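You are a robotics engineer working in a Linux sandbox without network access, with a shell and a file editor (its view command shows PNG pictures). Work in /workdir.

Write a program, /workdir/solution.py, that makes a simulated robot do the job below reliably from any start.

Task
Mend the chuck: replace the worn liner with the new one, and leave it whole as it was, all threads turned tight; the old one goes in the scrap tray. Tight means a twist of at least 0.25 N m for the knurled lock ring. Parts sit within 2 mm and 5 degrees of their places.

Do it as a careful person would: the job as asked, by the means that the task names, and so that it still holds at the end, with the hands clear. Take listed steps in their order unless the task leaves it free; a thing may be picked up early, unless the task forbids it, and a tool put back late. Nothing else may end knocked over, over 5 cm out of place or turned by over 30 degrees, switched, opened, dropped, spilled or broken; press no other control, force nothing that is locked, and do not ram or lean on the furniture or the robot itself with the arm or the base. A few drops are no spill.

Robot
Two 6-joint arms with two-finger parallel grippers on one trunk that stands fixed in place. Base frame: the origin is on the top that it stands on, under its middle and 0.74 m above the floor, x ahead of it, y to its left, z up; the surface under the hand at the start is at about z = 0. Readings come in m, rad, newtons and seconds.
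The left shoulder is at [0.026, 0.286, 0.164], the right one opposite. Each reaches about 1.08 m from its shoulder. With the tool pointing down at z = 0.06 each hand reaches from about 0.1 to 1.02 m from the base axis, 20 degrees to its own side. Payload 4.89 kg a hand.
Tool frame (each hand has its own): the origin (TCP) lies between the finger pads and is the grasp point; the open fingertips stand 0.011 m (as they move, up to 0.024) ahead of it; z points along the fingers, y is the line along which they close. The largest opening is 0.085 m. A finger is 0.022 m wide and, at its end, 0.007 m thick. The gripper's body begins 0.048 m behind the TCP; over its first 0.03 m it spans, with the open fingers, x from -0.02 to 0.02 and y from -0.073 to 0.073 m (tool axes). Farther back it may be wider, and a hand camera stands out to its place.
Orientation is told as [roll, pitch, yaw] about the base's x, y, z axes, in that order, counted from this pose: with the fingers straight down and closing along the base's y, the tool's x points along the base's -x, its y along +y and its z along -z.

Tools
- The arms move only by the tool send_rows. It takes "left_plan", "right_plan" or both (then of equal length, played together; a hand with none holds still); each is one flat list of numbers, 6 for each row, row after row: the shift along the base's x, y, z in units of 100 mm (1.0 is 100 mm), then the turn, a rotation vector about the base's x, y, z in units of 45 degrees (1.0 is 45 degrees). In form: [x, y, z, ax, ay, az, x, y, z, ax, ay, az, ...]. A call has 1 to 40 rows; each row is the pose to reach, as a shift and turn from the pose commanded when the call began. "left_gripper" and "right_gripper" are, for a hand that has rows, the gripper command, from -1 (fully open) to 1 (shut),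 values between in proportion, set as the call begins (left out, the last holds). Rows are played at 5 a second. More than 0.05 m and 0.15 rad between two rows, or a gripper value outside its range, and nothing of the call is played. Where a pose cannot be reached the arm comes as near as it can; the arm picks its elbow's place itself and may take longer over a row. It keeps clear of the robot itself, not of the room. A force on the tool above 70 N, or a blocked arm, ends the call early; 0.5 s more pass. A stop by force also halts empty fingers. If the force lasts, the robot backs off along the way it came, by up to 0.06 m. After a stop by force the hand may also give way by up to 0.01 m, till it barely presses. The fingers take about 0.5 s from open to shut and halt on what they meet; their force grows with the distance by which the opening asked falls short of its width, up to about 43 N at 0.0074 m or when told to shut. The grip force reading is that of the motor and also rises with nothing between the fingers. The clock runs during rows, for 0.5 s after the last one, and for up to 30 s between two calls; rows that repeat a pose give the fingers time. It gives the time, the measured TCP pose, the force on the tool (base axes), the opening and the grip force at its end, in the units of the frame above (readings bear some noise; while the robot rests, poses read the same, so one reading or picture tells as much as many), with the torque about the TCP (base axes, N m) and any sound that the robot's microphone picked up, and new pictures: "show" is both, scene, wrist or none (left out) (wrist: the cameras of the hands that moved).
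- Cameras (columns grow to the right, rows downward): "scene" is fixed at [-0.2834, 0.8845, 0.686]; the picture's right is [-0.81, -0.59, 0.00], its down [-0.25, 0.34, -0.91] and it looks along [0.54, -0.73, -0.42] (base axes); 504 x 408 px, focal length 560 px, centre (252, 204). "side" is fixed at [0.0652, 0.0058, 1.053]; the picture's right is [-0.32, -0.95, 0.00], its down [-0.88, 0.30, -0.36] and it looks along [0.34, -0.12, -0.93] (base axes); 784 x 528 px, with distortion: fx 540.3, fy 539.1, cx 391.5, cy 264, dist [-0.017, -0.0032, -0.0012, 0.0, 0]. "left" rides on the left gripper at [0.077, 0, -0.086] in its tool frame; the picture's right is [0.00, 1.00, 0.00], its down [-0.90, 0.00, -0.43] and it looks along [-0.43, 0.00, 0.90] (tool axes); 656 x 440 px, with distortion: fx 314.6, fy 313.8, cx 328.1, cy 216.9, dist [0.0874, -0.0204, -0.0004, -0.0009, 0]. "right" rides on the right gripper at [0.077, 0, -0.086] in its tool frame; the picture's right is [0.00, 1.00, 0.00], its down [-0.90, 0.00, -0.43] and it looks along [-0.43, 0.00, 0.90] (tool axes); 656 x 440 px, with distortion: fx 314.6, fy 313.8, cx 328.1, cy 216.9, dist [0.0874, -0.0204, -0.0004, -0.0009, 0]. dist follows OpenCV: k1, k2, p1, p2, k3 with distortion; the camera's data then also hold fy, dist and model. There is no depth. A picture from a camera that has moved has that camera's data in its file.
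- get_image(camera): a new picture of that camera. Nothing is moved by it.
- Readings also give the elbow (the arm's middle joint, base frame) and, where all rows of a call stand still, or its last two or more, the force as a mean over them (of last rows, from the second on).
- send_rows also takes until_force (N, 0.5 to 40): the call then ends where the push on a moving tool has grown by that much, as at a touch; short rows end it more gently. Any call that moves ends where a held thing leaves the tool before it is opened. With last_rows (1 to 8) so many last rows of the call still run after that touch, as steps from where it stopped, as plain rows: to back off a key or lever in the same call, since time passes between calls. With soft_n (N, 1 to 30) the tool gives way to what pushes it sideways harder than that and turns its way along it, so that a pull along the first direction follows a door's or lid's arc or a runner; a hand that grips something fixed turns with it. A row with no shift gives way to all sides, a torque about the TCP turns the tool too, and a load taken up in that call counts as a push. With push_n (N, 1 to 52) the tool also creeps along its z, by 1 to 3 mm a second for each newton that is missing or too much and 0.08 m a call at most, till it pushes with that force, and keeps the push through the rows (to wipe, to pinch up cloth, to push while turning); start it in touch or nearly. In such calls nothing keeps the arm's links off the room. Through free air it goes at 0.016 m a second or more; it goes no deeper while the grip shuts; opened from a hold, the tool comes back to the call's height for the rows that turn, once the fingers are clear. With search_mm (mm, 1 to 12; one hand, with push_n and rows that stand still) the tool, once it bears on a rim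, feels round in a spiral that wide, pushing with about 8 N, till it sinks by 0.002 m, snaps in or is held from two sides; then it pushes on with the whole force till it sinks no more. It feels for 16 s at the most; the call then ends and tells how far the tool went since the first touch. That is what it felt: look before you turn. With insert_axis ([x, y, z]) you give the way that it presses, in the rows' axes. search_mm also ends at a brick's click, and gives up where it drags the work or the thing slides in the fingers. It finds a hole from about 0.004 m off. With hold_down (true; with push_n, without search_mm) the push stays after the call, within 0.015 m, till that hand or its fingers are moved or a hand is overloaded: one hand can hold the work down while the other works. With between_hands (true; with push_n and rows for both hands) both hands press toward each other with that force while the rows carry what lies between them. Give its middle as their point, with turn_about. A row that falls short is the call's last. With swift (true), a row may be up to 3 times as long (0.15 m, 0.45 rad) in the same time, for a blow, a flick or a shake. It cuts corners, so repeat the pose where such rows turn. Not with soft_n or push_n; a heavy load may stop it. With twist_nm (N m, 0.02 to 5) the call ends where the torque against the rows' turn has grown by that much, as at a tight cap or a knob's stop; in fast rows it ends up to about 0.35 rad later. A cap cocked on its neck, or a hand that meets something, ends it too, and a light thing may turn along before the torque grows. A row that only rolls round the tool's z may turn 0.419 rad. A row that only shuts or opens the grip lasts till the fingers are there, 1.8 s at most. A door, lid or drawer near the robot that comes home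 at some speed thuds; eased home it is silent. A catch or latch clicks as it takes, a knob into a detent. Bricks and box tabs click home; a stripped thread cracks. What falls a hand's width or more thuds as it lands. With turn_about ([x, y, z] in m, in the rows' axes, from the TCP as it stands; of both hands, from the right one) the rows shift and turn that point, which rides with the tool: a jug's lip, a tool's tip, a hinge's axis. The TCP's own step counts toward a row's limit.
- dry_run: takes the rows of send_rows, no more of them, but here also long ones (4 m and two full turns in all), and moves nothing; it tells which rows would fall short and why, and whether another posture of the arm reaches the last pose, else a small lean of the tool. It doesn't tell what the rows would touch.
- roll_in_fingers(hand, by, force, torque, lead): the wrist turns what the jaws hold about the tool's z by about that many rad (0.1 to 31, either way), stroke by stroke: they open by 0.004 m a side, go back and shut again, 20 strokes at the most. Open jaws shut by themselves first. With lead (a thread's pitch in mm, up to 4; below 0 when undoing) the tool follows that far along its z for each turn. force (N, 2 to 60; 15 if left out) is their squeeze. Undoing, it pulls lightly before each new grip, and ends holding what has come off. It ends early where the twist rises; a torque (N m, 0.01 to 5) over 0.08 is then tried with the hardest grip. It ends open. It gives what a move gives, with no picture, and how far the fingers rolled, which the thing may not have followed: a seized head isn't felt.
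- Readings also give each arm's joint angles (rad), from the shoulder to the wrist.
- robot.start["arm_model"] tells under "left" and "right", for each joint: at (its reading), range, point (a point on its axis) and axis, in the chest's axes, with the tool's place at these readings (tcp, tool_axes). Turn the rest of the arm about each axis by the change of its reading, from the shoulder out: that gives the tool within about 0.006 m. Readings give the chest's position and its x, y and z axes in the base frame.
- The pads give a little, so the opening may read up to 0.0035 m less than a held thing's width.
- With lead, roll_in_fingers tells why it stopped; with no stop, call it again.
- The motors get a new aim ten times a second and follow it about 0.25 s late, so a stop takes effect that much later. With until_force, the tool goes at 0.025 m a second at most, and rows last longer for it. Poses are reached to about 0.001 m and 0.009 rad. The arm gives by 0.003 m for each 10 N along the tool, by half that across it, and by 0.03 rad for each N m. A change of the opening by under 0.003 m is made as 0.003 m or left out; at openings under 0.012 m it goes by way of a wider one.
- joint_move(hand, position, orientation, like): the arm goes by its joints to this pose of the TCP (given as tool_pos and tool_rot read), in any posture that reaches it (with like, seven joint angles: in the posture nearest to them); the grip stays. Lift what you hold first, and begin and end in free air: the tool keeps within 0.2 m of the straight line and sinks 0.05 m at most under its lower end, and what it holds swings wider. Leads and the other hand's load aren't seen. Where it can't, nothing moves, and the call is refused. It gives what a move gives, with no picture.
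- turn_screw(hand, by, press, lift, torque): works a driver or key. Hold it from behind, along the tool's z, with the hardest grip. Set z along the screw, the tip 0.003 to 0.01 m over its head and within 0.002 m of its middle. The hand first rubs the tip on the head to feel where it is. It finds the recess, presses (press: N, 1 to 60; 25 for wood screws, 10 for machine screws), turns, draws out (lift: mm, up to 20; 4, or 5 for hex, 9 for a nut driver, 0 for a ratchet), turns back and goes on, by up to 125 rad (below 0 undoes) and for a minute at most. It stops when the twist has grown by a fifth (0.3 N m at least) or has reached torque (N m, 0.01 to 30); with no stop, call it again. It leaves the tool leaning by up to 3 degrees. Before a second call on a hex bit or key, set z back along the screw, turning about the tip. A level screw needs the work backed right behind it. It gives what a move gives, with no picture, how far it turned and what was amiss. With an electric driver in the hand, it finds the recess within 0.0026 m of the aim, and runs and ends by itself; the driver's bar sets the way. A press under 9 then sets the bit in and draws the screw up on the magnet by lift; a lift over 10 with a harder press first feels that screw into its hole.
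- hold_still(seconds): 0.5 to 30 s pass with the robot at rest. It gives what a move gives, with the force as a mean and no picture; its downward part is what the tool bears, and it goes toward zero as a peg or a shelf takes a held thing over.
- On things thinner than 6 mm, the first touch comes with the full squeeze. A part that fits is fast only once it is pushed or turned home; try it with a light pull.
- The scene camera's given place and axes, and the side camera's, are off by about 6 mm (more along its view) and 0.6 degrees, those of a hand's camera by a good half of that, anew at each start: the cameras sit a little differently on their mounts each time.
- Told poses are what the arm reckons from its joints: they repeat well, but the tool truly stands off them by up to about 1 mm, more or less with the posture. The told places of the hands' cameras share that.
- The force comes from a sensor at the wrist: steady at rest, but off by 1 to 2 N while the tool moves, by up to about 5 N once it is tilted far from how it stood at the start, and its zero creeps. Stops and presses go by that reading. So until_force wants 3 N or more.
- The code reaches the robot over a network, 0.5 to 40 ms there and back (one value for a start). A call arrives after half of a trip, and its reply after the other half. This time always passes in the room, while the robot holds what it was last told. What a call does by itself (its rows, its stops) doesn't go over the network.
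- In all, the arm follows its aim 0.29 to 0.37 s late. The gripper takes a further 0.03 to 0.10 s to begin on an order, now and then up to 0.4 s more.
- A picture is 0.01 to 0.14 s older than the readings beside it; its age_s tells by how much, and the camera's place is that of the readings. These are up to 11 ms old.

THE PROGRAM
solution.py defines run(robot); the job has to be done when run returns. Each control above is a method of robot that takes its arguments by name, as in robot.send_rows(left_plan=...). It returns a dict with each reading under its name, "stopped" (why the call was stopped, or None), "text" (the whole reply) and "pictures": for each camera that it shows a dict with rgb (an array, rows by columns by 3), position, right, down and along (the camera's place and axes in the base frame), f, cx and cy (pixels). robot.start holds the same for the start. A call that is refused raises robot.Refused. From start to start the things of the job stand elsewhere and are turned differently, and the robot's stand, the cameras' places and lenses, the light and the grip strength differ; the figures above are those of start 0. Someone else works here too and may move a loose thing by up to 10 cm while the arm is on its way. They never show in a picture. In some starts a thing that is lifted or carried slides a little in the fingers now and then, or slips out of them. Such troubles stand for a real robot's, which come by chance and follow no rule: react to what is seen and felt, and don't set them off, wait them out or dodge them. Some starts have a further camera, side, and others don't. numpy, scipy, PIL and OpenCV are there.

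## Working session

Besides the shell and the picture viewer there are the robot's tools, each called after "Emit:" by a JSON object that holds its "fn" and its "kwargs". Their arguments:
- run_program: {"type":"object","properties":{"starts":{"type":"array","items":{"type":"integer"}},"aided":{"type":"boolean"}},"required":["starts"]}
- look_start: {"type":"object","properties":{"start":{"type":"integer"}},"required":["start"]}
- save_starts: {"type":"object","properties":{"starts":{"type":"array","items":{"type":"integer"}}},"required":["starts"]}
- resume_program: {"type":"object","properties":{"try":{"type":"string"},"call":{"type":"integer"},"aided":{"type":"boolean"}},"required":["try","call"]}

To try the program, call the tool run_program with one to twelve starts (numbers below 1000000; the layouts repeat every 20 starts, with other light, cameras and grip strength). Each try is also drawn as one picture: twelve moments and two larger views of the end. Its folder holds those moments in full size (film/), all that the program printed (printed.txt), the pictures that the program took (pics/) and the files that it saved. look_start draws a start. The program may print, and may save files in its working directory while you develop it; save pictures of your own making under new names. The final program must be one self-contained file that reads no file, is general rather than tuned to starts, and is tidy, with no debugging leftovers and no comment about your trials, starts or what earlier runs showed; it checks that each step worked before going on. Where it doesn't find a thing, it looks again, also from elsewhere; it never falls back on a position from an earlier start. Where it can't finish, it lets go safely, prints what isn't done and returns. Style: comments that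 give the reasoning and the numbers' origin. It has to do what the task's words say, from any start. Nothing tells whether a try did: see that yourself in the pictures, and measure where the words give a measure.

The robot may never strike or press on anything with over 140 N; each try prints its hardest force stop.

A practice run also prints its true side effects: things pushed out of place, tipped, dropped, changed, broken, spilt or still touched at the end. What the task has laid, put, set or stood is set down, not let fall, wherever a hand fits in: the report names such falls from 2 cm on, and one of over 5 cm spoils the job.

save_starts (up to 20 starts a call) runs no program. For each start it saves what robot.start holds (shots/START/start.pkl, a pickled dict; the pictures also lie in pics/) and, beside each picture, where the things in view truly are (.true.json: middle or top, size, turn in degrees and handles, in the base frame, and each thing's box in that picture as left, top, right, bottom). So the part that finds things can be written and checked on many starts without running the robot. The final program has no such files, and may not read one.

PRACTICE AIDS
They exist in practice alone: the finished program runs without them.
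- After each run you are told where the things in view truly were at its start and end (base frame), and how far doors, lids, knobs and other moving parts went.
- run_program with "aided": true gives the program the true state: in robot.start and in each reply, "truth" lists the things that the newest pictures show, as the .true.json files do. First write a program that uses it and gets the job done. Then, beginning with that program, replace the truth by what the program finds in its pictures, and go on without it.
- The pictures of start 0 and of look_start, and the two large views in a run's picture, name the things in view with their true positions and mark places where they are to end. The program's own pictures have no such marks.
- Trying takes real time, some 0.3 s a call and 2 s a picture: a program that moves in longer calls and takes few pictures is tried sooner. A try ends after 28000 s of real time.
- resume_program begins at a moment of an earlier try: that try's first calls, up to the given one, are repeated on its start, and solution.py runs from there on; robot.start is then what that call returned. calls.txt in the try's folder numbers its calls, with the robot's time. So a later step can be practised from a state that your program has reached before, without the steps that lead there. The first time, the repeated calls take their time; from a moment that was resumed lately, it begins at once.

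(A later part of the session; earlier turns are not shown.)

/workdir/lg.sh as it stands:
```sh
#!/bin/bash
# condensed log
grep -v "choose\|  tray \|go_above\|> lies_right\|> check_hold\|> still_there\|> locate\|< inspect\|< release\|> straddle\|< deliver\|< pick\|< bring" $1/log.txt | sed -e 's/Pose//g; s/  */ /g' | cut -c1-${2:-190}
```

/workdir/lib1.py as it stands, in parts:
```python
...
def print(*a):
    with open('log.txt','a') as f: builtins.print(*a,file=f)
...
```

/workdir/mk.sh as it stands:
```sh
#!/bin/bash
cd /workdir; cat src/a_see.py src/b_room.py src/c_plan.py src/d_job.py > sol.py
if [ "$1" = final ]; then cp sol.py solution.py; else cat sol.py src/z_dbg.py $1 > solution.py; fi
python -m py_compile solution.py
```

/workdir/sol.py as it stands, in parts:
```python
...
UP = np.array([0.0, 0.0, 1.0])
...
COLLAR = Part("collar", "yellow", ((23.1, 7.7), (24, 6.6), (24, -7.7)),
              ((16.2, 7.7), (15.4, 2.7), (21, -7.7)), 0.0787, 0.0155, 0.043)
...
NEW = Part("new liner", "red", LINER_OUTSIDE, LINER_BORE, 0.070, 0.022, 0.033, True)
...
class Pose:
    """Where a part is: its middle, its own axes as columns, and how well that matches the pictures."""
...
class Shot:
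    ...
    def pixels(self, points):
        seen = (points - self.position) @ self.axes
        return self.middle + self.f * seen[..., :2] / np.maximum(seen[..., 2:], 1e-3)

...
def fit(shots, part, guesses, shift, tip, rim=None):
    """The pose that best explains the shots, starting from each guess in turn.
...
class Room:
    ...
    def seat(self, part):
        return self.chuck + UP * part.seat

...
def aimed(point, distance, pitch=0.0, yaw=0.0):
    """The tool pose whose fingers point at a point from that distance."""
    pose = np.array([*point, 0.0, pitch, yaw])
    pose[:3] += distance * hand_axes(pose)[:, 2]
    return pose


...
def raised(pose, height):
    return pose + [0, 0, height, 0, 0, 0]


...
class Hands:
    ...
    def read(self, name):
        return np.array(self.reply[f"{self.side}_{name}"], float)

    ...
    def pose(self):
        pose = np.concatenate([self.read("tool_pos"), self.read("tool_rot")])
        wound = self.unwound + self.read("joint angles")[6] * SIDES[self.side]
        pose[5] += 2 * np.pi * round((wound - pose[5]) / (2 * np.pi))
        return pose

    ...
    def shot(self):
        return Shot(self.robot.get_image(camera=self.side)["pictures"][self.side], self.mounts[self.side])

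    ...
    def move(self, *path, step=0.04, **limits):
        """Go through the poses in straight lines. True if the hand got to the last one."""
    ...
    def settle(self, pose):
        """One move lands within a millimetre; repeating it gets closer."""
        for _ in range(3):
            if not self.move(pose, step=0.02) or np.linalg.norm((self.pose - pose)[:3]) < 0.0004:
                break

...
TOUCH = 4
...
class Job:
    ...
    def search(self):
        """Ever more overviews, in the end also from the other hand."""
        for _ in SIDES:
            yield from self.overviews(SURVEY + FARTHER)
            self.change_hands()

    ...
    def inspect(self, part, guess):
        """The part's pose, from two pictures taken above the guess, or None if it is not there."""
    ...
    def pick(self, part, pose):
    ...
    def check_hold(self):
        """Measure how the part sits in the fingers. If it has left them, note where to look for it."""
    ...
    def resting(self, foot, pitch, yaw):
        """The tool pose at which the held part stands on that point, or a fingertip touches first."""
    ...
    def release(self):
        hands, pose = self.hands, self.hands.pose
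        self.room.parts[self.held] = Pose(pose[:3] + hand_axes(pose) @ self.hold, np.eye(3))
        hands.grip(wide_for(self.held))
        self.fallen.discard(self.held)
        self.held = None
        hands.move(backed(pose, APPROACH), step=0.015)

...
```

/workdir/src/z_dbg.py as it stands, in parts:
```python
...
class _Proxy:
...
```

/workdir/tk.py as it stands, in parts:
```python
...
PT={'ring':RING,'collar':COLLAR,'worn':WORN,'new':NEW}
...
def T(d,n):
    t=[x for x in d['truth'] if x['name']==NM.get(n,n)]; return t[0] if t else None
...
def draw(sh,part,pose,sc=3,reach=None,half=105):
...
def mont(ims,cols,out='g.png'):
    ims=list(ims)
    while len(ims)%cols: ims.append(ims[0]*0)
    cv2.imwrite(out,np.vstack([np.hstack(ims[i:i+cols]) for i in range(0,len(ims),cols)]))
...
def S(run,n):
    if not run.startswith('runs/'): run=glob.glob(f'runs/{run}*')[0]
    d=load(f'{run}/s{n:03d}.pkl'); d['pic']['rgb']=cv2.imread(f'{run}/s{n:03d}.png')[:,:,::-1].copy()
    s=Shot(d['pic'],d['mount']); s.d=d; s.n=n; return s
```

```bash
cd /workdir; grep -n "calibrate" runs/055_start11/log.txt | cut -c1-200; cat runs/055_start11/printed.txt | tail -5; export OMP_NUM_THREADS=1; cat > e7.py <<'E'
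from tk import *
ims=[]
for n in (60,61,71,72,97,98):
    s=S('055_start11',n); t=T(s.d,'new'); print(n,t, s.d['state']['left_gripper_width'], s.d['state']['left_grasp_force'])
    print([ (q['name'],q['centre']) for q in s.d['truth']])
    p=Pose(np.array(t['centre']),np.eye(3))
    ims.append(draw(s,NEW,p,sc=2,half=130))
mont(ims,3)
E
python e7.py
```

```text
2:  16.5 #10    > calibrate
3:  36.2 #18    < calibrate None [-0.0008  0.0023 -0.0021  0.001   0.0087  0.0029] [0.2098 0.0997 0.    ]
6:  52.0 #26    > calibrate
7:  71.2 #34    < calibrate None [-0.0031 -0.0018  0.0034 -0.0024 -0.0002  0.0007] [0.2093 0.0999 0.    ]
Stopped: I find no place to set the collar down. Not done: put it together with the new liner; tighten the lock ring; see that the worn liner is still in the scrap tray.
calls 698 shots 106 real 1195
60 {'name': 'new liner', 'centre': [0.21, 0.1, 0.103], 'size': [0.04, 0.04, 0.024], 'yaw': -146.0, 'tilt': 0, 'foot_top_z': [0.091, 0.115]} 0.0345 5.3Traceback (most recent call last):
  File "/workdir/e7.py", line 5, in <module>
    print([ (q['name'],q['centre']) for q in s.d['truth']])
                       ~^^^^^^^^^^
KeyError: 'centre'
```

View /workdir/g.png

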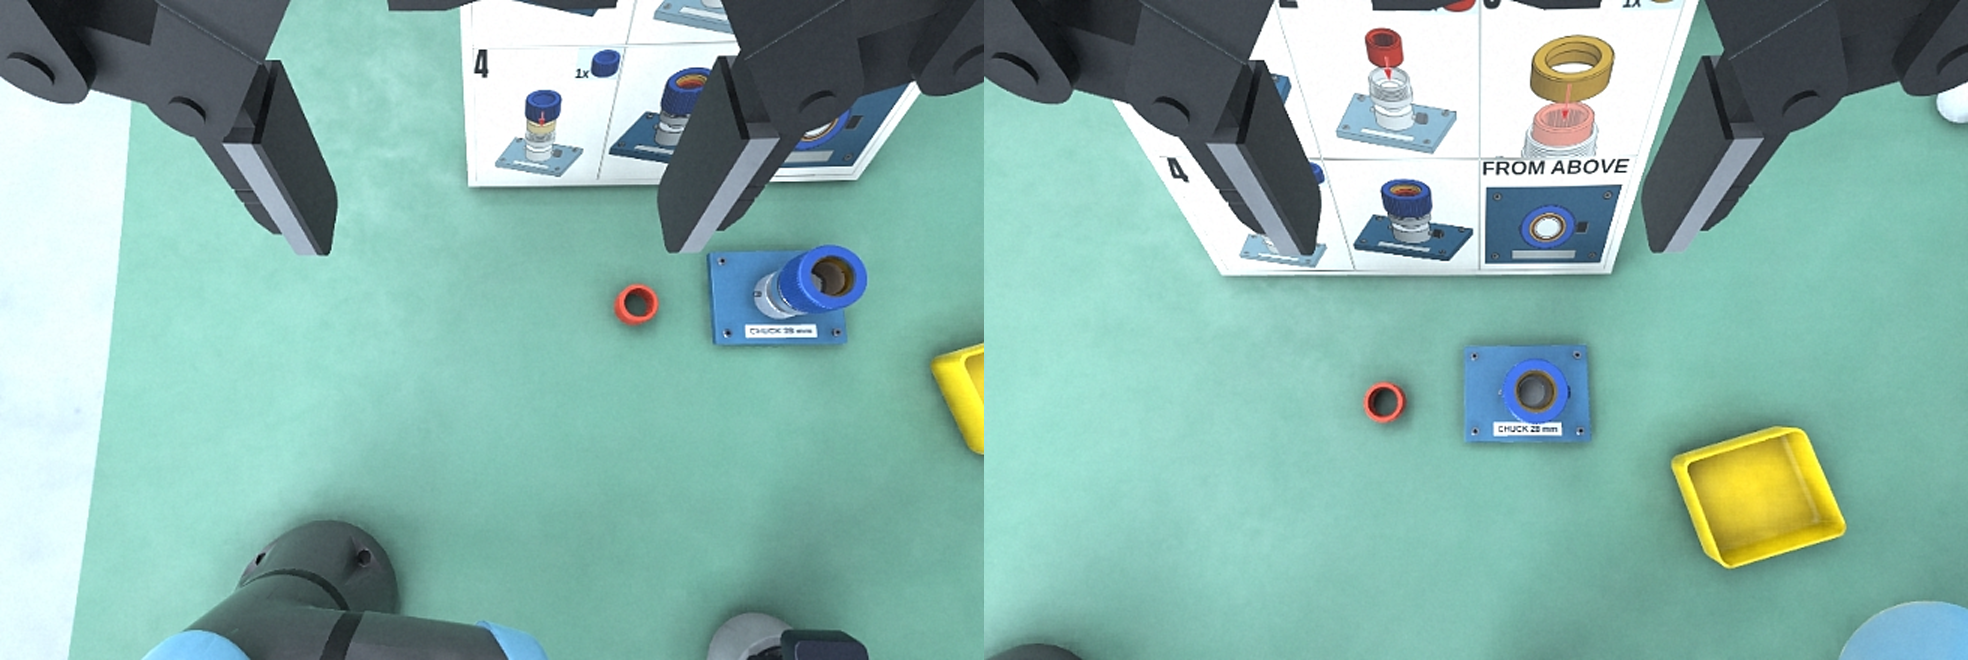

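```bash
cd /workdir; export OMP_NUM_THREADS=1; cat > e7.py <<'E'
from tk import *
ims=[]
for n in (60,61,71,72,97,98):
    s=S('055_start11',n); t=T(s.d,'new'); print(n,t, s.d['state']['left_gripper_width'], s.d['state']['left_grasp_force'])
    if n==60: print(s.d['truth'])
    p=Pose(np.array(t['centre']),np.eye(3))
    im=cv2.resize(s.rgb[:,:,::-1],None,fx=3,fy=3,interpolation=cv2.INTER_CUBIC)
    u=(s.pixels(p.centre)*3).astype(int)
    ims.append(cv2.getRectSubPix(im,(600,600),(float(u[0]),float(u[1]+60))))
mont(ims,3)
E
python e7.py
```

```text
60 {'name': 'new liner', 'centre': [0.21, 0.1, 0.103], 'size': [0.04, 0.04, 0.024], 'yaw': -146.0, 'tilt': 0, 'foot_top_z': [0.091, 0.115]} 0.0345 5.3
[{'name': 'new liner', 'centre': [0.21, 0.1, 0.103], 'size': [0.04, 0.04, 0.024], 'yaw': -146.0, 'tilt': 0, 'foot_top_z': [0.091, 0.115]}, {'name': 'brass collar', 'centre': [0.067, 0.239, 0.008], 'size': [0.049, 0.049, 0.016], 'yaw': -159.0, 'tilt': 0, 'foot_top_z': [0.0, 0.016]}, {'name': 'knurled lock ring', 'centre': [0.071, 0.121, 0.015], 'size': [0.058, 0.058, 0.03], 'yaw': -90.0, 'tilt': 0, 'foot_top_z': [0.0, 0.03]}, {'name': 'worn liner', 'centre': [0.131, -0.096, 0.016], 'size': [0.04, 0.04, 0.024], 'yaw': -90.0, 'tilt': 0, 'foot_top_z': [0.004, 0.028]}, {'name': 'scrap tray', 'top': [0.131, -0.096, 0.004], 'size': [0.104, 0.084], 'yaw': -101.0}, {'name': 'leaflet', 'centre': [0.4, -0.012, 0.133], 'size': [0.42, 0.193, 0.265], 'yaw': -94.0, 'tilt': 0, 'foot_top_z': [0.0, 0.265]}, {'name': 'scrap tray', 'centre': [0.131, -0.096, 0.018], 'size': [0.12, 0.1, 0.035], 'yaw': -101.0, 'tilt': 0, 'foot_top_z': [0.0, 0.035]}, {'name': 'lotion bottle', 'centre': [0.49, -0.5, 0.072], 'size': [0.046, 0.046, 0.143], 'yaw': -82.0, 'tilt': 0, 'foot_top_z': [0.0, 0.143]}, {'name':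 'lotion bottle', 'centre': [0.56, -0.445, 0.072], 'size': [0.046, 0.046, 0.143], 'yaw': -96.0, 'tilt': 0, 'foot_top_z': [0.0, 0.143]}, {'name': 'lotion bottle', 'centre': [0.52, -0.37, 0.072], 'size': [0.046, 0.046, 0.143], 'yaw': -110.0, 'tilt': 0, 'foot_top_z': [0.0, 0.143]}]
61 {'name': 'new liner', 'centre': [0.21, 0.1, 0.078], 'size': [0.04, 0.04, 0.024], 'yaw': -145.0, 'tilt': 11, 'foot_top_z': [0.061, 0.095]} 0.0345 5.6
71 {'name': 'new liner', 'centre': [0.211, 0.1, 0.103], 'size': [0.04, 0.04, 0.024], 'yaw': -146.0, 'tilt': 1, 'foot_top_z': [0.09, 0.115]} 0.0345 5.0
72 {'name': 'new liner', 'centre': [0.209, 0.099, 0.078], 'size': [0.04, 0.04, 0.024], 'yaw': -146.0, 'tilt': 14, 'foot_top_z': [0.059, 0.096]} 0.0345 5.4
97 {'name': 'new liner', 'centre': [0.21, 0.1, 0.104], 'size': [0.04, 0.04, 0.024], 'yaw': -146.0, 'tilt': 0, 'foot_top_z': [0.091, 0.116]} 0.0348 5.2
98 {'name': 'new liner', 'centre': [0.21, 0.1, 0.07], 'size': [0.04, 0.04, 0.024], 'yaw': -146.0, 'tilt': 0, 'foot_top_z': [0.058, 0.082]} 0.0555 0.1
```

View /workdir/g.png

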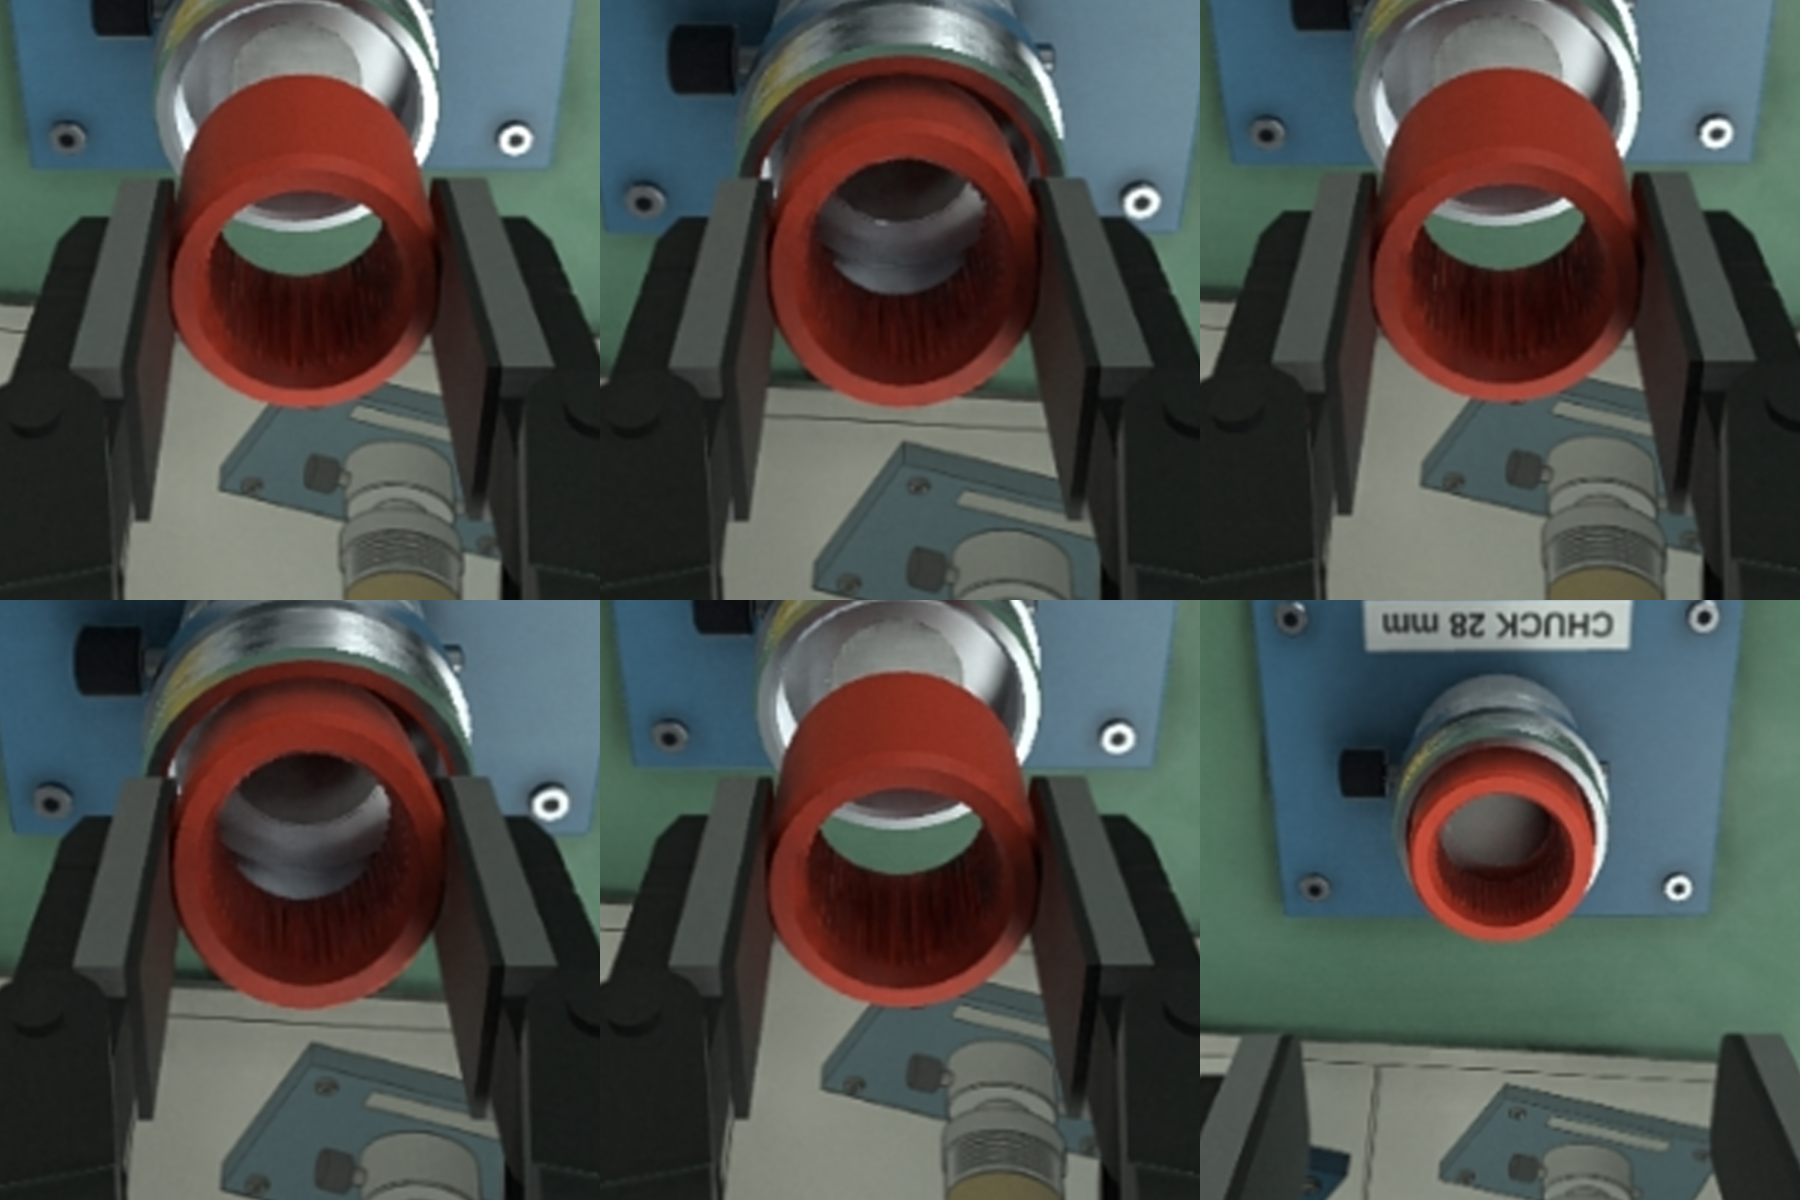

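```bash
cd /workdir; cat > e8.py <<'E'
import glob,re,numpy as np
def v(s): return np.array(s.split(),float)
for run in sorted(glob.glob('runs/0*')):
    try: L=open(run+'/log.txt').read().splitlines()
    except: continue
    on=False; hold=None; fitl=None; cal={}
    for i,l in enumerate(L):
        if '> bring' in l: on='new liner on the chuck' in l
        if '< calibrate' in l: cal[len(cal)]=v(re.findall(r'\[([^\]]*)\]',l)[1])[:2]
        if not on: continue
        if '< check_hold True' in l: hold=l[l.index('hold ['):]
        if ' fit ' in l and 'new liner' in l: fitl=l[l.index('Pose'):]
        m=re.search(r'move (\w+) \[([^\]]*)\] -> \[([^\]]*)\] F \[([^\]]*)\] (\w+)',l)
        if m and 0.08<v(m.group(2))[2]<0.095 and abs(v(m.group(2))[2]-v(m.group(3))[2])>0.001:
            g=v(m.group(3))
            print(run[5:],m.group(1)[0],'tcp %.4f %.4f %.4f yaw %.1f'%(*g[:3],g[5]),re.sub(' +',' ',hold),'cal',*cal.values(),re.search(r'ERR \[[^\]]*\]',fitl).group(0) if 'ERR' in fitl else '', 'OK' if g[2]<0.0955 else 'HIGH')
E
python e8.py
```

```text
012_start0 r tcp 0.3601 -0.0490 0.0936 yaw 0.0 hold [-0.0008 0.0002 -0.0215] lean -0.004 cal [ 0.3595 -0.0494] [ 0.3591 -0.05  ] ERR [-1.2  1.1 -0.6] OK
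012_start0 r tcp 0.3592 -0.0507 0.0957 yaw 0.0 hold [-0.0003 0.0007 -0.0256] lean -0.014 cal [ 0.3595 -0.0494] [ 0.3591 -0.05  ] ERR [-1.5  0.8  0.6] HIGH
012_start1 l tcp 0.3607 0.1000 0.0932 yaw 0.0 hold [-0.0006 0.0005 -0.021 ] lean -0.004 cal [0.3605 0.1   ] [0.3599 0.1002] ERR [-0.1  0.2  0.7] OK
012_start1 l tcp 0.3595 0.0996 0.0955 yaw -0.0 hold [-0.0001 0.0006 -0.0252] lean -0.010 cal [0.3605 0.1   ] [0.3599 0.1002] ERR [-1.4  0.2  1.2] HIGH
055_start11 l tcp 0.2108 0.0999 0.0995 yaw 0.0 hold [-0.0011 -0. -0.0215] lean -0.009 cal [0.2098 0.0997] [0.2093 0.0999] ERR [-0.5  0.3  0.1] HIGH
055_start11 l tcp 0.2103 0.0999 0.0984 yaw 0.0 hold [-0.0014 -0.0001 -0.0216] lean -0.013 cal [0.2098 0.0997] [0.2093 0.0999] ERR [-1.2  0.4 -0.5] HIGH
055_start11 l tcp 0.2100 0.1001 0.0993 yaw 0.0 hold [-0.0007 -0.0003 -0.0209] lean -0.003 cal [0.2098 0.0997] [0.2093 0.0999] ERR [-0.7  0.   0.1] HIGH
055_start11 l tcp 0.2110 0.1000 0.0932 yaw 0.0 hold [-0.0014 -0.0001 -0.0207] lean -0.009 cal [0.2098 0.0997] [0.2093 0.0999] ERR [-0.4 -0.  -0.3] OK
055_start16 r tcp 0.3602 0.0998 0.0936 yaw 0.0 hold [ 0.0003 0.0007 -0.0219] lean 0.001 cal [0.3604 0.1008] [0.3595 0.1005] ERR [ 0.2  0.2 -0.6] OK
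055_start17 l tcp 0.2589 0.0499 0.0934 yaw -0.0 hold [ 0.0002 0.0002 -0.0215] lean -0.012 cal [0.2597 0.0504] [0.2594 0.0498] ERR [-0.   0.4 -0.5] OK
055_start2 l tcp 0.3108 -0.0502 0.0932 yaw 0.0 hold [-0.0008 -0.0005 -0.0216] lean -0.005 cal [ 0.3091 -0.0507] [ 0.3107 -0.0508] ERR [-0.2 -1.2  0.6] OK
055_start3 l tcp 0.3602 0.1002 0.0929 yaw -0.0 hold [-0.0002 -0.0001 -0.0216] lean -0.018 cal [0.3599 0.1001] [0.3598 0.1001] ERR [ 0.9  0.2 -1.4] OK
055_start5 r tcp 0.2107 -0.0006 0.0937 yaw 0.0 hold [ 0.0001 0.0004 -0.022 ] lean -0.014 cal [ 0.2111 -0.0003] [0.2104 0.0007] ERR [ 1.5 -0.4 -0.9] OK
```

```bash
cd /workdir; cat mkx.sh; cat > src/x2.py <<'E'

def run(robot):
    j=Job(_Proxy(robot)); h=j.hands; h.side='left'; r=j.room
    h.mounts['left']=np.array([-0.0031,-0.0018,0.0034,-0.0024,-0.0002,0.0007]); r.chuck=np.array([0.2093,0.0999,0]); r.bare[:]=True
    j.held=NEW; j.hold=np.array([-0.0011,0,-0.0215]); j.lean=0.0
    j.notice=lambda *a:None
    def tr():
        t=[q for q in robot.get_image(camera='left')['truth'] if q['name']=='new liner'][0]; return '%s t%d'%(t['centre'],t['tilt'])
    foot=r.seat(NEW)-UP*NEW.half
    def straighten():
        h.move(raised(h.pose,.125-h.pose[2])); j.check_hold()
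        if abs(j.lean)>.04:
            f=np.array([.28,.305,0]); p=j.resting(f,-j.lean,0); h.move(raised(p,.09)); h.move(raised(p,.01)); h.move(raised(p,-.004),until_force=4); j.release()
            q=j.inspect(NEW,f+UP*.012); j.pick(NEW,q); h.move(raised(h.pose,.125-h.pose[2])); h.move(aimed(r.chuck,.125)); j.check_hold()
    for d in [(-.5,0),(-1,0),(-1.5,0),(-2,0),(0,0),(.5,0),(1,0),(-.7,.5),(-.7,1),(-.7,1.5),(-.7,-.5),(-.7,-1),(-.7,-1.5)]:
        p=j.resting(foot+np.array([*d,0])/1000,0,0); h.settle(raised(p,.016)); j.check_hold()
        p=j.resting(foot+np.array([*d,0])/1000,0,0); h.settle(raised(p,.016))
        h.move(raised(p,-.005),until_force=TOUCH)
        out='d %s got %s high %.1f op %.4f | %s'%(d,np.round((h.pose-p)[:2]*1e3+d,1),(h.pose[2]-p[2])*1e3,h.opening,tr())
        if h.pose[2]-p[2]>.003:
            j.check_hold(); out+=' lean %.2f'%j.lean
            if abs(j.lean)>.06:
                q=p.copy(); q[0]+=np.sign(j.lean)*.002; q[2]=h.pose[2]; h.move(q); out+=' side F%s'%h.read('contact_force')
                q[2]=p[2]-.005; h.move(q,until_force=TOUCH+2); out+=' high %.1f %s'%((h.pose[2]-p[2])*1e3,tr())
        print(out)
        straighten()
E
./mkx.sh
```

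```text
#!/bin/bash
cd /workdir; cat src/xlib.py src/x2.py > /tmp/x.py; ./mk.sh /tmp/x.py
```

Emit:
{"fn": "resume_program", "kwargs": {"try": "055_start11", "call": 273, "aided": true}}

```text
start 11: the program crashed; ended at 600 s after 214 calls; force stops 0; side effects: none; picture: runs/060_start11/film.png
truly, at the start (base frame, m): new liner middle [0.177, 0.261, 0.012], turned -139.0 degrees; brass collar middle [0.21, 0.1, 0.079], turned -90.0 degrees; knurled lock ring middle [0.21, 0.1, 0.075], turned -90.0 degrees; worn liner middle [0.21, 0.1, 0.07], turned -90.0 degrees; scrap tray top [0.131, -0.096, 0.004], turned -101.0 degrees; leaflet middle [0.4, -0.012, 0.133], turned -94.0 degrees; scrap tray middle [0.131, -0.096, 0.018], turned -101.0 degrees
truly, at the end (base frame, m): new liner middle [0.194, 0.2, 0.02], turned -90.0 degrees; brass collar middle [0.067, 0.239, 0.008], turned -159.0 degrees; knurled lock ring middle [0.071, 0.121, 0.015], turned -90.0 degrees; worn liner middle [0.131, -0.096, 0.016], turned -90.0 degrees; scrap tray top [0.131, -0.096, 0.004], turned -101.0 degrees; leaflet middle [0.4, -0.012, 0.133], turned -94.0 degrees; scrap tray middle [0.131, -0.096, 0.018], turned -101.0 degrees; lotion bottle middle [0.49, -0.5, 0.072], turned -82.0 degrees; lotion bottle middle [0.56, -0.445, 0.072], turned -96.0 degrees; lotion bottle middle [0.52, -0.37, 0.072], turned -110.0 degrees
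d (-0.5, 0) got [-0.3  0.1] high -1.2 op 0.0345 | [0.21, 0.1, 0.072] t2
d (-1, 0) got [-1.3  0.3] high -1.5 op 0.0348 | [0.21, 0.1, 0.072] t0
d (-1.5, 0) got [-1.1 -0.3] high -1.2 op 0.0348 | [0.209, 0.1, 0.072] t0
d (-2, 0) got [-1.9  0.1] high 6.1 op 0.0345 | [0.21, 0.1, 0.08] t11 lean 0.11 side F[-0.6 -0.3 -0.3] high -1.5 [0.211, 0.1, 0.072] t2
d (0, 0) got [0.2 0.4] high -1.2 op 0.0345 | [0.211, 0.1, 0.072] t2
d (0.5, 0) got [ 0.4 -0.2] high 7.0 op 0.0345 | [0.21, 0.1, 0.08] t12 lean -0.21 side F[ 0.8 -0.1  0.9] high -1.5 [0.209, 0.1, 0.072] t5
d (1, 0) got [ 1.3 -0.4] high 6.2 op 0.0348 | [0.21, 0.099, 0.081] t12 lean -0.23 side F[-0.2 -0.5 -0.8] high 2.4 [0.209, 0.1, 0.077] t6
d (-0.7, 0.5) got [-0.5  0.3] high -1.3 op 0.0348 | [0.21, 0.101, 0.071] t1
d (-0.7, 1) got [-0.5  0.5] high 2.0 op 0.0348 | [0.212, 0.1, 0.078] t15
d (-0.7, 1.5) got [-0.6  1.9] high -1.3 op 0.0348 | [0.21, 0.102, 0.081] t116
Traceback (most recent call last):
  File "solution.py", line 1266, in run
    straighten()
    ~~~~~~~~~~^^
  File "solution.py", line 1254, in straighten
    q=j.inspect(NEW,f+UP*.012); j.pick(NEW,q); h.move(raised(h.pose,.125-h.pose[2])); h.move(aimed(r.chuck,.125)); j.check_hold()
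                                                                                                                   ~~~~~~~~~~~~^^
  File "solution.py", line 1147, in g
    try: r = f(self, *a, **k)
             ~^^^^^^^^^^^^^^^
  File "solution.py", line 898, in check_hold
    centre[2] = part.seat if self.room.on_chuck(centre) else part.half
                ^^^^^^^^^
AttributeError: 'NoneType' object has no attribute 'seat'
```

```bash
cd /workdir; ./lg.sh runs/060_start11 200 | tail -62
```

```text
 484.9 #100 > release
 487.9 #102 > inspect new liner [0.28 0.305 0.012]
 491.5 #108 fit [shot24,shot25] new liner ([0.2816 0.3048 0.0111] tilt 0.4 m 0.95) line 0.95 cover 0.90 ERR [-0.4 -0.2 -0.9] true tilt 0
 491.5 #108 > pick new liner ([0.2816 0.3048 0.0111] tilt 0.4 m 0.95)
 495.8 #112 fit [shot26] new liner ([0.2814 0.3046 0.0116] tilt 0.4 m 0.98) line 0.98 cover 0.90 ERR [-0.6 -0.4 -0.4] true tilt 0
 495.8 #112 < still_there True 
 498.7 #113 move left [0.2816 0.3048 0.0331 0. 0. 0. ] -> [ 0.2816 0.3048 0.0332 -0.003 -0.002 0. ] F [-0.3 -0.3 0.7] True 
 498.7 #114 fit [shot27] new liner ([0.2815 0.3048 0.0113] tilt 0.1 m 0.93) line 0.93 cover 0.92 ERR [-0.5 -0.2 -0.7] true tilt 0
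 498.7 #114 < still_there True 
 501.0 #115 > lift new liner ([0.2816 0.3048 0.0111] tilt 0.4 m 0.95)
 503.2 #116 move left [ 0.2815 0.3047 0.0636 -0.001 0. 0. ] -> [ 0.2816 0.3047 0.0635 -0.003 0. 0. ] F [-0.7 -0.4 0.6] True 
 503.2 #117 fit [shot28] new liner ([0.2809 0.3043 0.0413] tilt 0.8 m 0.84) line 0.84 cover 0.93 ERR [-1.1 0.3 -0.7] true tilt 0
 503.2 #117 < check_hold True hold [-0.0007 -0.0003 -0.0222] lean -0.012
 503.2 #117 < lift True 
 506.9 #120 fit [shot29] new liner ([0.2084 0.0999 0.103 ] tilt 0.5 m 0.85) line 0.85 cover 0.95 ERR [-0.6 -0.1 0. ] true tilt 0
 506.9 #120 < check_hold True hold [-0.0005 -0.0005 -0.0217] lean -0.006
 508.4 #122 fit [shot30] new liner ([0.2086 0.1004 0.0888] tilt 0.4 m 0.83) line 0.83 cover 0.96 ERR [-1.4 -0.6 -0.2] true tilt 0
 508.4 #122 < check_hold True hold [-0.0008 -0.0005 -0.0218] lean -0.007
 511.5 #124 move left [0.2094 0.1009 0.0894 0. 0. 0. ] -> [0.2096 0.1007 0.0931 0.007 0. 0. ] F [-0.1 -0.6 1.8] False stopped in row 2 (left hand): the force on the tool changed by as much as was aske
 512.7 #126 fit [shot31] new liner ([0.2091 0.1007 0.1032] tilt 0.7 m 0.85) line 0.85 cover 0.94 ERR [-0.9 -0.3 0.2] true tilt 1
 512.7 #126 < check_hold True hold [-0.0005 -0.0002 -0.0217] lean -0.008
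 516.4 #130 fit [shot32] new liner ([0.208 0.101 0.089] tilt 0.4 m 0.86) line 0.86 cover 0.96 ERR [-1. -0. -0.] true tilt 1
 516.4 #130 < check_hold True hold [-0.0006 -0.0001 -0.0217] lean -0.003
 521.7 #134 move left [0.2092 0.101 0.0894 0. 0. 0. ] -> [ 0.2094 0.1005 0.0964 -0.007 -0.012 0.002 ] F [-0.1 0.1 0.2] False stopped in row 2 (left hand): the force on the tool changed by as much as w
 522.9 #136 fit [shot33] new liner ([0.2103 0.1004 0.1066] tilt 16.7 m 0.78) line 0.78 cover 0.96 ERR [-1.7 0.4 0.6] true tilt 15
 522.9 #136 < check_hold True hold [ 0.0005 -0.0001 -0.0184] lean 0.303
 525.1 #137 move left [ 0.274 0.3051 0.1194 0. -0.3027 0. ] -> [ 0.2694 0.2907 0.1194 0.005 -0.281 0. ] F [ 0.1 -0.2 0.5] False 
 526.1 #138 move left [ 0.274 0.3051 0.0394 0. -0.3027 0. ] -> [ 0.2695 0.2909 0.1194 0.005 -0.285 0. ] F [ 0. -0.3 0.5] False 
 527.0 #139 move left [ 0.274 0.3051 0.0254 0. -0.3027 0. ] -> [ 0.2695 0.2909 0.1194 0.005 -0.285 0. ] F [ 0.2 -0.4 0.2] False 
 527.0 #139 > release
 530.0 #141 > inspect new liner [0.28 0.305 0.012]
 536.0 #147 fit [shot34,shot35] new liner ([0.2769 0.3135 0.0188] tilt 89.3 m 0.96) line 0.96 cover 0.96 ERR [-0.1 -0.5 -1.2] true tilt 90
 536.0 #147 > pick new liner ([0.2769 0.3135 0.0188] tilt 89.3 m 0.96)
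 538.6 #149 dry left hand would fall short: row 5, 6, 7 (row 5: joint 6 at its end (1 is at the shoulder); short by 0.005 m and 1.414 rad; another
 538.6 #150 dry left hand would fall short: row 5, 6, 7 (row 5: joint 6 at its end (1 is at the shoulder); short by 0.005 m and 1.536 rad; another
 538.6 #151 dry left hand would fall short: row 5, 6, 7 (row 5: joint 6 at its end (1 is at the shoulder); short by 0.007 m and 1.798 rad; no clea
 541.0 #154 fit [shot36] new liner ([0.2767 0.3143 0.0192] tilt 89.5 m 0.98) line 0.98 cover 0.96 ERR [-0.3 0.3 -0.8] true tilt 90
 541.0 #154 < still_there True 
 543.9 #155 move left [ 0.2767 0.3083 0.0296 0. 0.45 -1.5965] -> [ 0.2764 0.308 0.0298 0. 0.45 -1.594 ] F [-1.1 -0.7 -0.7] True 
 543.9 #156 fit [shot37] new liner ([0.2765 0.3147 0.019 ] tilt 89.3 m 0.96) line 0.96 cover 0.97 ERR [-0.5 0.7 -1. ] true tilt 90
 543.9 #156 < still_there True 
 546.1 #157 > lift new liner ([0.2769 0.3135 0.0188] tilt 89.3 m 0.96)
 548.2 #158 move left [ 0.2765 0.308 0.06 0. 0.45 -1.594 ] -> [ 0.2763 0.3077 0.0598 0. 0.45 -1.594 ] F [-0.6 -0.7 -0.8] True 
 548.2 #159 fit [shot38] new liner ([0.2759 0.3151 0.0524] tilt 87.7 m 0.70) line 0.70 cover 0.97 ERR [-0.1 1.1 2.4] true tilt 90
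 548.2 #159 < check_hold True hold [-0.0034 -0.0005 -0.0099] lean 1.081
 548.2 #159 < lift True 
 553.4 #162 fit [shot39] new liner ([0.2068 0.0995 0.1137] tilt 62.9 m 0.82) line 0.82 cover 0.97 ERR [-1.2 0.5 0.7] true tilt 115
 553.4 #162 < check_hold True hold [-0.0025 -0.0003 -0.0113] lean 1.094
 554.9 #164 fit [shot40] new liner ([0.2083 0.1013 0.0989] tilt 62.7 m 0.75) line 0.75 cover 0.97 ERR [-1.7 0.3 0.9] true tilt 116
 554.9 #164 < check_hold True hold [-0.0026 -0.0002 -0.0115] lean 1.099
 560.3 #168 move left [0.2112 0.1016 0.0894 0. 0. 0. ] -> [0.2113 0.102 0.0931 0. 0. 0.002 ] F [-0.5 -0.1 0.9] False stopped in row 2 (left hand): the force on the tool changed by as much as was asked
 561.5 #170 fit [shot41] new liner ([0.2084 0.1018 0.1132] tilt 62.6 m 0.77) line 0.77 cover 0.97 ERR [-1.6 -0.2 0.2] true tilt 116
 561.5 #170 < check_hold True hold [-0.0027 -0.0001 -0.0115] lean 1.094
 563.6 #171 move left [ 0.271 0.3051 0.1105 0. -1.0945 0. ] -> [ 0.2395 0.1992 0.1184 0. -0.523 0.002 ] F [-0.3 -0.5 0.4] False 
 564.5 #172 move left [ 0.271 0.3051 0.0305 0. -1.0945 0. ] -> [ 0.2399 0.2005 0.1171 0.002 -0.523 0. ] F [ 0. -0.3 1. ] False 
 565.4 #173 move left [ 0.271 0.3051 0.0165 0. -1.0945 0. ] -> [ 0.2399 0.2005 0.1171 0.002 -0.523 0. ] F [-0.2 -0.2 1.3] False 
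 565.4 #173 > release
 568.7 #175 > inspect new liner [0.28 0.305 0.012]
 584.7 #193 dry left hand would fall short: row 2, 3, 4 (row 2: the arm would meet the robot's body; short by 0.009 m and 0.0 rad; no clear postur
 586.5 #196 fit [shot46,shot47] new liner ([0.1935 0.2001 0.0183] tilt 90.0 m 0.97) line 0.97 cover 0.94 ERR [-0.5 0.1 -1.7] true tilt 90
 586.5 #196 > pick new liner ([0.1935 0.2001 0.0183] tilt 90.0 m 0.97)
 594.2 #199 move left [ 0.2104 0.2001 0.0728 0. -0.3 3.1371] -> [ 0.2083 0.188 0.1303 0.005 -0.244 2.55 ] F [-0.6 -0.6 -0.1] False 
```

```bash
cd /workdir; export OMP_NUM_THREADS=1; cat > e9.py <<'E'
from tk import *
import re
from multiprocessing import Pool
items=[]
for run in sorted(glob.glob('runs/055*')):
    L=open(run+'/log.txt').read().splitlines(); k=0
    for a,b in zip(L,L[1:]):
        m=re.search(r'fit \[shot(\d+)\] (new|worn) liner',a)
        if m and '< check_hold True' in b:
            lean=float(b.split('lean')[1]); hold=np.array(re.search(r'hold \[([^\]]*)\]',b).group(1).split(),float)
            if abs(lean)<.05 and k<6 and m.group(2)=='new': items.append((run,int(m.group(1)),m.group(2),hold)); k+=1
def f(it):
    run,n,nm,hold=it; s=S(run,n); st=s.d['state']; hd=s.d['hand']; op=st[hd+'_gripper_width']
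    ax=Rotation.from_euler('xyz',st[hd+'_tool_rot']).as_matrix(); tcp=np.array(st[hd+'_tool_pos']); part=PT[nm]
    out='%s %d op %.4f '%(run[9:],n,op)
    t=T(s.d,nm)
    for sx,sy in ((1,op/.04),(1,.9),(1,.93),(1,1),(1.03,.9),(1.05,.9),(1.03,.87),(1.06,.87)):
        p=fit([s],part,[Pose(tcp+ax@hold,ax*[sx,sy,1])],(0.005,0.001,0.008),(0.02,0.15))
        e=(p.centre-t['centre'])@ax*1e3
        out+='| %.2f %4.1f %4.1f '%(p.on_line,e[0],e[2])
    return out
with Pool(8) as P: print('\n'.join(P.map(f,items)))
E
python e9.py
```

```text
start11 58 op 0.0345 | 0.83 -0.8 -0.0 | 0.90  0.4 -1.6 | 0.84  0.9 -2.3 | 0.66  2.9 -5.1 | 0.90  1.4 -2.9 | 0.87  2.0 -3.7 | 0.79  0.3 -1.5 | 0.72  0.9 -2.3 
start11 59 op 0.0345 | 0.84 -0.8  0.4 | 0.91  0.2 -1.0 | 0.85  0.9 -1.9 | 0.65  2.7 -4.5 | 0.90  1.3 -2.3 | 0.87  2.0 -3.2 | 0.81  0.3 -1.0 | 0.74  0.9 -1.8 
start11 60 op 0.0345 | 0.82 -0.5  0.2 | 0.89  0.4 -1.1 | 0.83  1.1 -2.0 | 0.65  3.2 -4.9 | 0.88  1.5 -2.4 | 0.86  2.2 -3.3 | 0.79  0.6 -1.2 | 0.72  1.2 -2.1 
start11 69 op 0.0345 | 0.83 -1.4  0.3 | 0.91 -0.2 -1.3 | 0.83  0.3 -2.0 | 0.67  2.3 -4.9 | 0.89  0.8 -2.6 | 0.86  1.5 -3.5 | 0.79 -0.2 -1.2 | 0.72  0.4 -2.0 
start11 70 op 0.0345 | 0.84 -1.2  0.1 | 0.90 -0.1 -1.4 | 0.84  0.4 -2.2 | 0.65  2.4 -5.1 | 0.90  0.9 -2.8 | 0.87  1.6 -3.7 | 0.81 -0.1 -1.4 | 0.74  0.5 -2.1 
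start11 71 op 0.0345 | 0.82 -1.2 -0.4 | 0.88 -0.2 -1.7 | 0.83  0.4 -2.7 | 0.65  2.6 -5.6 | 0.89  0.9 -3.1 | 0.86  1.5 -4.0 | 0.80 -0.1 -1.9 | 0.73  0.6 -2.7 
start16 45 op 0.0348 | 0.85  0.7  0.0 | 0.86  1.7 -1.3 | 0.78  2.1 -1.9 | 0.62  3.7 -4.1 | 0.87  2.7 -2.5 | 0.85  3.3 -3.3 | 0.79  1.7 -1.3 | 0.72  2.5 -2.3 
start16 46 op 0.0348 | 0.84  0.1  0.2 | 0.86  1.1 -1.1 | 0.79  1.5 -1.7 | 0.63  3.2 -4.2 | 0.86  2.0 -2.4 | 0.84  2.6 -3.1 | 0.77  1.0 -1.0 | 0.70  1.7 -1.9 
start16 47 op 0.0348 | 0.83  0.2 -0.5 | 0.85  1.2 -1.8 | 0.79  1.7 -2.5 | 0.62  3.5 -5.1 | 0.87  2.1 -3.1 | 0.85  2.7 -3.8 | 0.78  1.1 -1.7 | 0.71  1.9 -2.6 
start17 45 op 0.0345 | 0.85 -0.7 -1.0 | 0.85  0.2 -2.4 | 0.80  0.6 -3.1 | 0.64  3.0 -6.8 | 0.88  1.5 -4.2 | 0.86  2.1 -5.1 | 0.82  0.5 -2.8 | 0.75  1.2 -3.8 
start17 46 op 0.0345 | 0.89 -0.6 -0.3 | 0.88  0.4 -1.9 | 0.80  1.1 -2.9 | 0.61  3.2 -6.2 | 0.91  1.6 -3.6 | 0.90  2.3 -4.5 | 0.86  0.7 -2.2 | 0.79  1.5 -3.4 
start17 47 op 0.0345 | 0.86 -0.0 -0.5 | 0.87  0.8 -1.7 | 0.80  1.7 -3.0 | 0.61  3.8 -6.2 | 0.89  2.1 -3.5 | 0.88  2.8 -4.6 | 0.84  1.2 -2.2 | 0.78  2.0 -3.3 
start2 45 op 0.0351 | 0.83 -0.1  1.1 | 0.90  0.7 -0.2 | 0.89  1.6 -1.4 | 0.76  3.2 -3.9 | 0.85  1.7 -1.5 | 0.81  2.3 -2.2 | 0.73  0.3  0.7 | 0.66  1.0 -0.3 
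start3 46 op 0.0357 | 0.87  0.7 -1.9 | 0.88  0.9 -2.2 | 0.82  1.6 -3.0 | 0.66  3.1 -5.3 | 0.86  2.0 -3.6 | 0.82  2.7 -4.4 | 0.74  1.1 -2.2 | 0.67  1.8 -3.1 
start3 47 op 0.0357 | 0.88  0.6 -2.0 | 0.89  0.8 -2.2 | 0.85  1.4 -2.9 | 0.67  3.1 -5.5 | 0.87  1.9 -3.6 | 0.83  2.5 -4.3 | 0.74  0.7 -1.9 | 0.68  1.2 -2.5 
start3 48 op 0.0357 | 0.85  0.9 -1.5 | 0.86  1.1 -1.8 | 0.82  1.8 -2.7 | 0.66  3.4 -4.9 | 0.84  2.2 -3.2 | 0.82  2.8 -3.9 | 0.73  1.2 -1.6 | 0.66  1.7 -2.3 
start5 59 op 0.0348 | 0.87  1.2 -0.4 | 0.87  2.2 -1.6 | 0.82  2.9 -2.7 | 0.66  5.8 -6.9 | 0.89  3.2 -3.1 | 0.88  4.0 -4.2 | 0.83  2.3 -1.7 | 0.77  3.2 -2.9 
start5 60 op 0.0348 | 0.87  1.3  0.2 | 0.89  2.2 -1.2 | 0.82  2.8 -2.2 | 0.65  5.8 -6.6 | 0.89  3.1 -2.4 | 0.87  4.0 -3.7 | 0.83  2.2 -1.0 | 0.77  2.8 -1.9 
start5 61 op 0.0348 | 0.85  1.5 -0.9 | 0.87  2.3 -2.1 | 0.83  3.1 -3.2 | 0.67  5.8 -7.1 | 0.88  3.4 -3.5 | 0.87  4.2 -4.6 | 0.81  2.4 -2.1 | 0.75  3.2 -3.1 
```

```bash
cd /workdir; ./lg.sh runs/055_start11 210 | awk -F'#' '{split($2,a," "); if (a[1]>=400) print}' | grep -v " dry " | head -40; export OMP_NUM_THREADS=1; cat > e7.py <<'E'
from tk import *
ims=[]
ss=[S('055_start11',n) for n in (100,101)]
t=T(ss[0].d,'collar'); c=np.array(t['centre'])
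for g in (np.eye(3),np.diag([1.,-1,-1])):
    p=fit(ss,COLLAR,[Pose(c,g)],[.008]*3,(.3,.3)); print(p.centre-c,np.degrees(p.tilt),p.match,p.on_line,p.cover)
    for s in ss: ims.append(draw(s,COLLAR,p,sc=5,half=60))
for s in ss:
    m=cv2.resize((s.masks['yellow']*255).astype(np.uint8),None,fx=5,fy=5,interpolation=cv2.INTER_NEAREST); u=s.pixels(c)*5
    ims.append(cv2.cvtColor(cv2.getRectSubPix(m,(600,600),(float(u[0]),float(u[1]))),cv2.COLOR_GRAY2BGR))
mont([ims[i] for i in (0,2,4,1,3,5)],3)
E
python e7.py
```

```text
 531.4 #400 < lay True 
 531.4 #400 > inspect new liner [0.2096 0.0998 0.0725]
 535.1 #406 fit [shot98,shot99] new liner ([0.2093 0.0999 0.0705] tilt 3.6 m 0.74) line 0.74 cover 0.86 ERR [-0.7 -0.1 0.5] true tilt 0
 535.1 #406 < locate ([0.2093 0.0999 0.0705] tilt 3.6 m 0.74) 
 535.1 #406 < lies_right True 
 535.1 #406 > bring collar on the chuck
 535.1 #406 > inspect collar [0.066 0.2384 0.0075]
 542.9 #422 fit [shot100,shot101] collar ([0.0675 0.2386 0.0048] tilt 176.4 m 0.59) line 0.59 cover 0.63 ERR [ 0.5 -0.4 -3.2] true tilt 0
 542.9 #422 < locate ([0.0675 0.2386 0.0048] tilt 176.4 m 0.59) 
 542.9 #422 < lies_right False 
 542.9 #422 > pick collar ([0.0675 0.2386 0.0048] tilt 176.4 m 0.59)
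 551.0 #436 fit [shot102] collar ([0.0654 0.2397 0.0063] tilt 177.8 m 0.62) line 0.62 cover 0.92 ERR [-1.6 0.7 -1.7] true tilt 0
 551.0 #436 < still_there True 
 553.9 #437 move left [ 0.0696 0.2338 0.0219 0. -0.45 2. ] -> [ 0.0695 0.2341 0.022 0.002 -0.449 2. ] F [-1.7 -1.3 -0.4] True 
 553.9 #438 fit [shot103] collar ([0.0657 0.2392 0.0065] tilt 179.2 m 0.76) line 0.76 cover 0.89 ERR [-1.3 0.2 -1.5] true tilt 0
 553.9 #438 < still_there True 
 555.5 #439 > lift collar ([0.0675 0.2386 0.0048] tilt 176.4 m 0.59)
 557.6 #440 move left [ 0.0697 0.2333 0.0538 0. -0.45 2.002 ] -> [ 0.0697 0.2339 0.0523 0. -0.452 2.002 ] F [-1.7 -0.9 -1.3] True 
 557.6 #441 fit [shot104] collar ([0.0663 0.2397 0.0356] tilt 179.8 m 0.64) line 0.64 cover 0.91 ERR [-0.7 -0.3 -0.4] true tilt 0
 557.6 #441 < check_hold True hold [-0.0013 0.0007 -0.018 ] lean -2.689
 557.6 #441 < lift True 
 557.6 #441 > deliver on the chuck
 557.6 #441 > lay _
 557.6 #467 < lay False 
 557.6 #467 > lay _
 557.6 #493 < lay False 
 557.6 #493 > lay _
 557.6 #514 < lay False 
 557.6 #514 > lay _
 557.6 #535 < lay False 
 557.6 #535 > lay _
 557.6 #561 < lay False 
 557.6 #561 > lay _
 557.6 #587 < lay False 
 557.6 #587 > lay _
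 568.5 #589 move left [0.3666 0.3093 0.2158 0. 1.1 0. ] -> [ 0.1811 0.2623 0.2154 -0.003 0.129 1.255 ] F [-0.3 0.2 -0.6] False 
 568.5 #590 fit [shot105] collar ([0.1794 0.2588 0.1967] tilt 147.4 m 0.61) line 0.61 cover 0.90 ERR [-0.6 -0.2 -2.3] true tilt 33
 568.5 #590 < check_hold True hold [-0.0014 0.0006 -0.019 ] lean -2.702
 568.5 #590 < lay False 
 568.5 #590 > lay _
[-0.00014683 -0.00054095 -0.00127903] 0.9394869572124283 0.4052070195208683 0.6342087345744849 0.38335046248715315
[ 0.00063682 -0.00037265 -0.00339856] 176.25455405476612 0.5884761554451992 0.5884761554451992 0.6301292861157954
```

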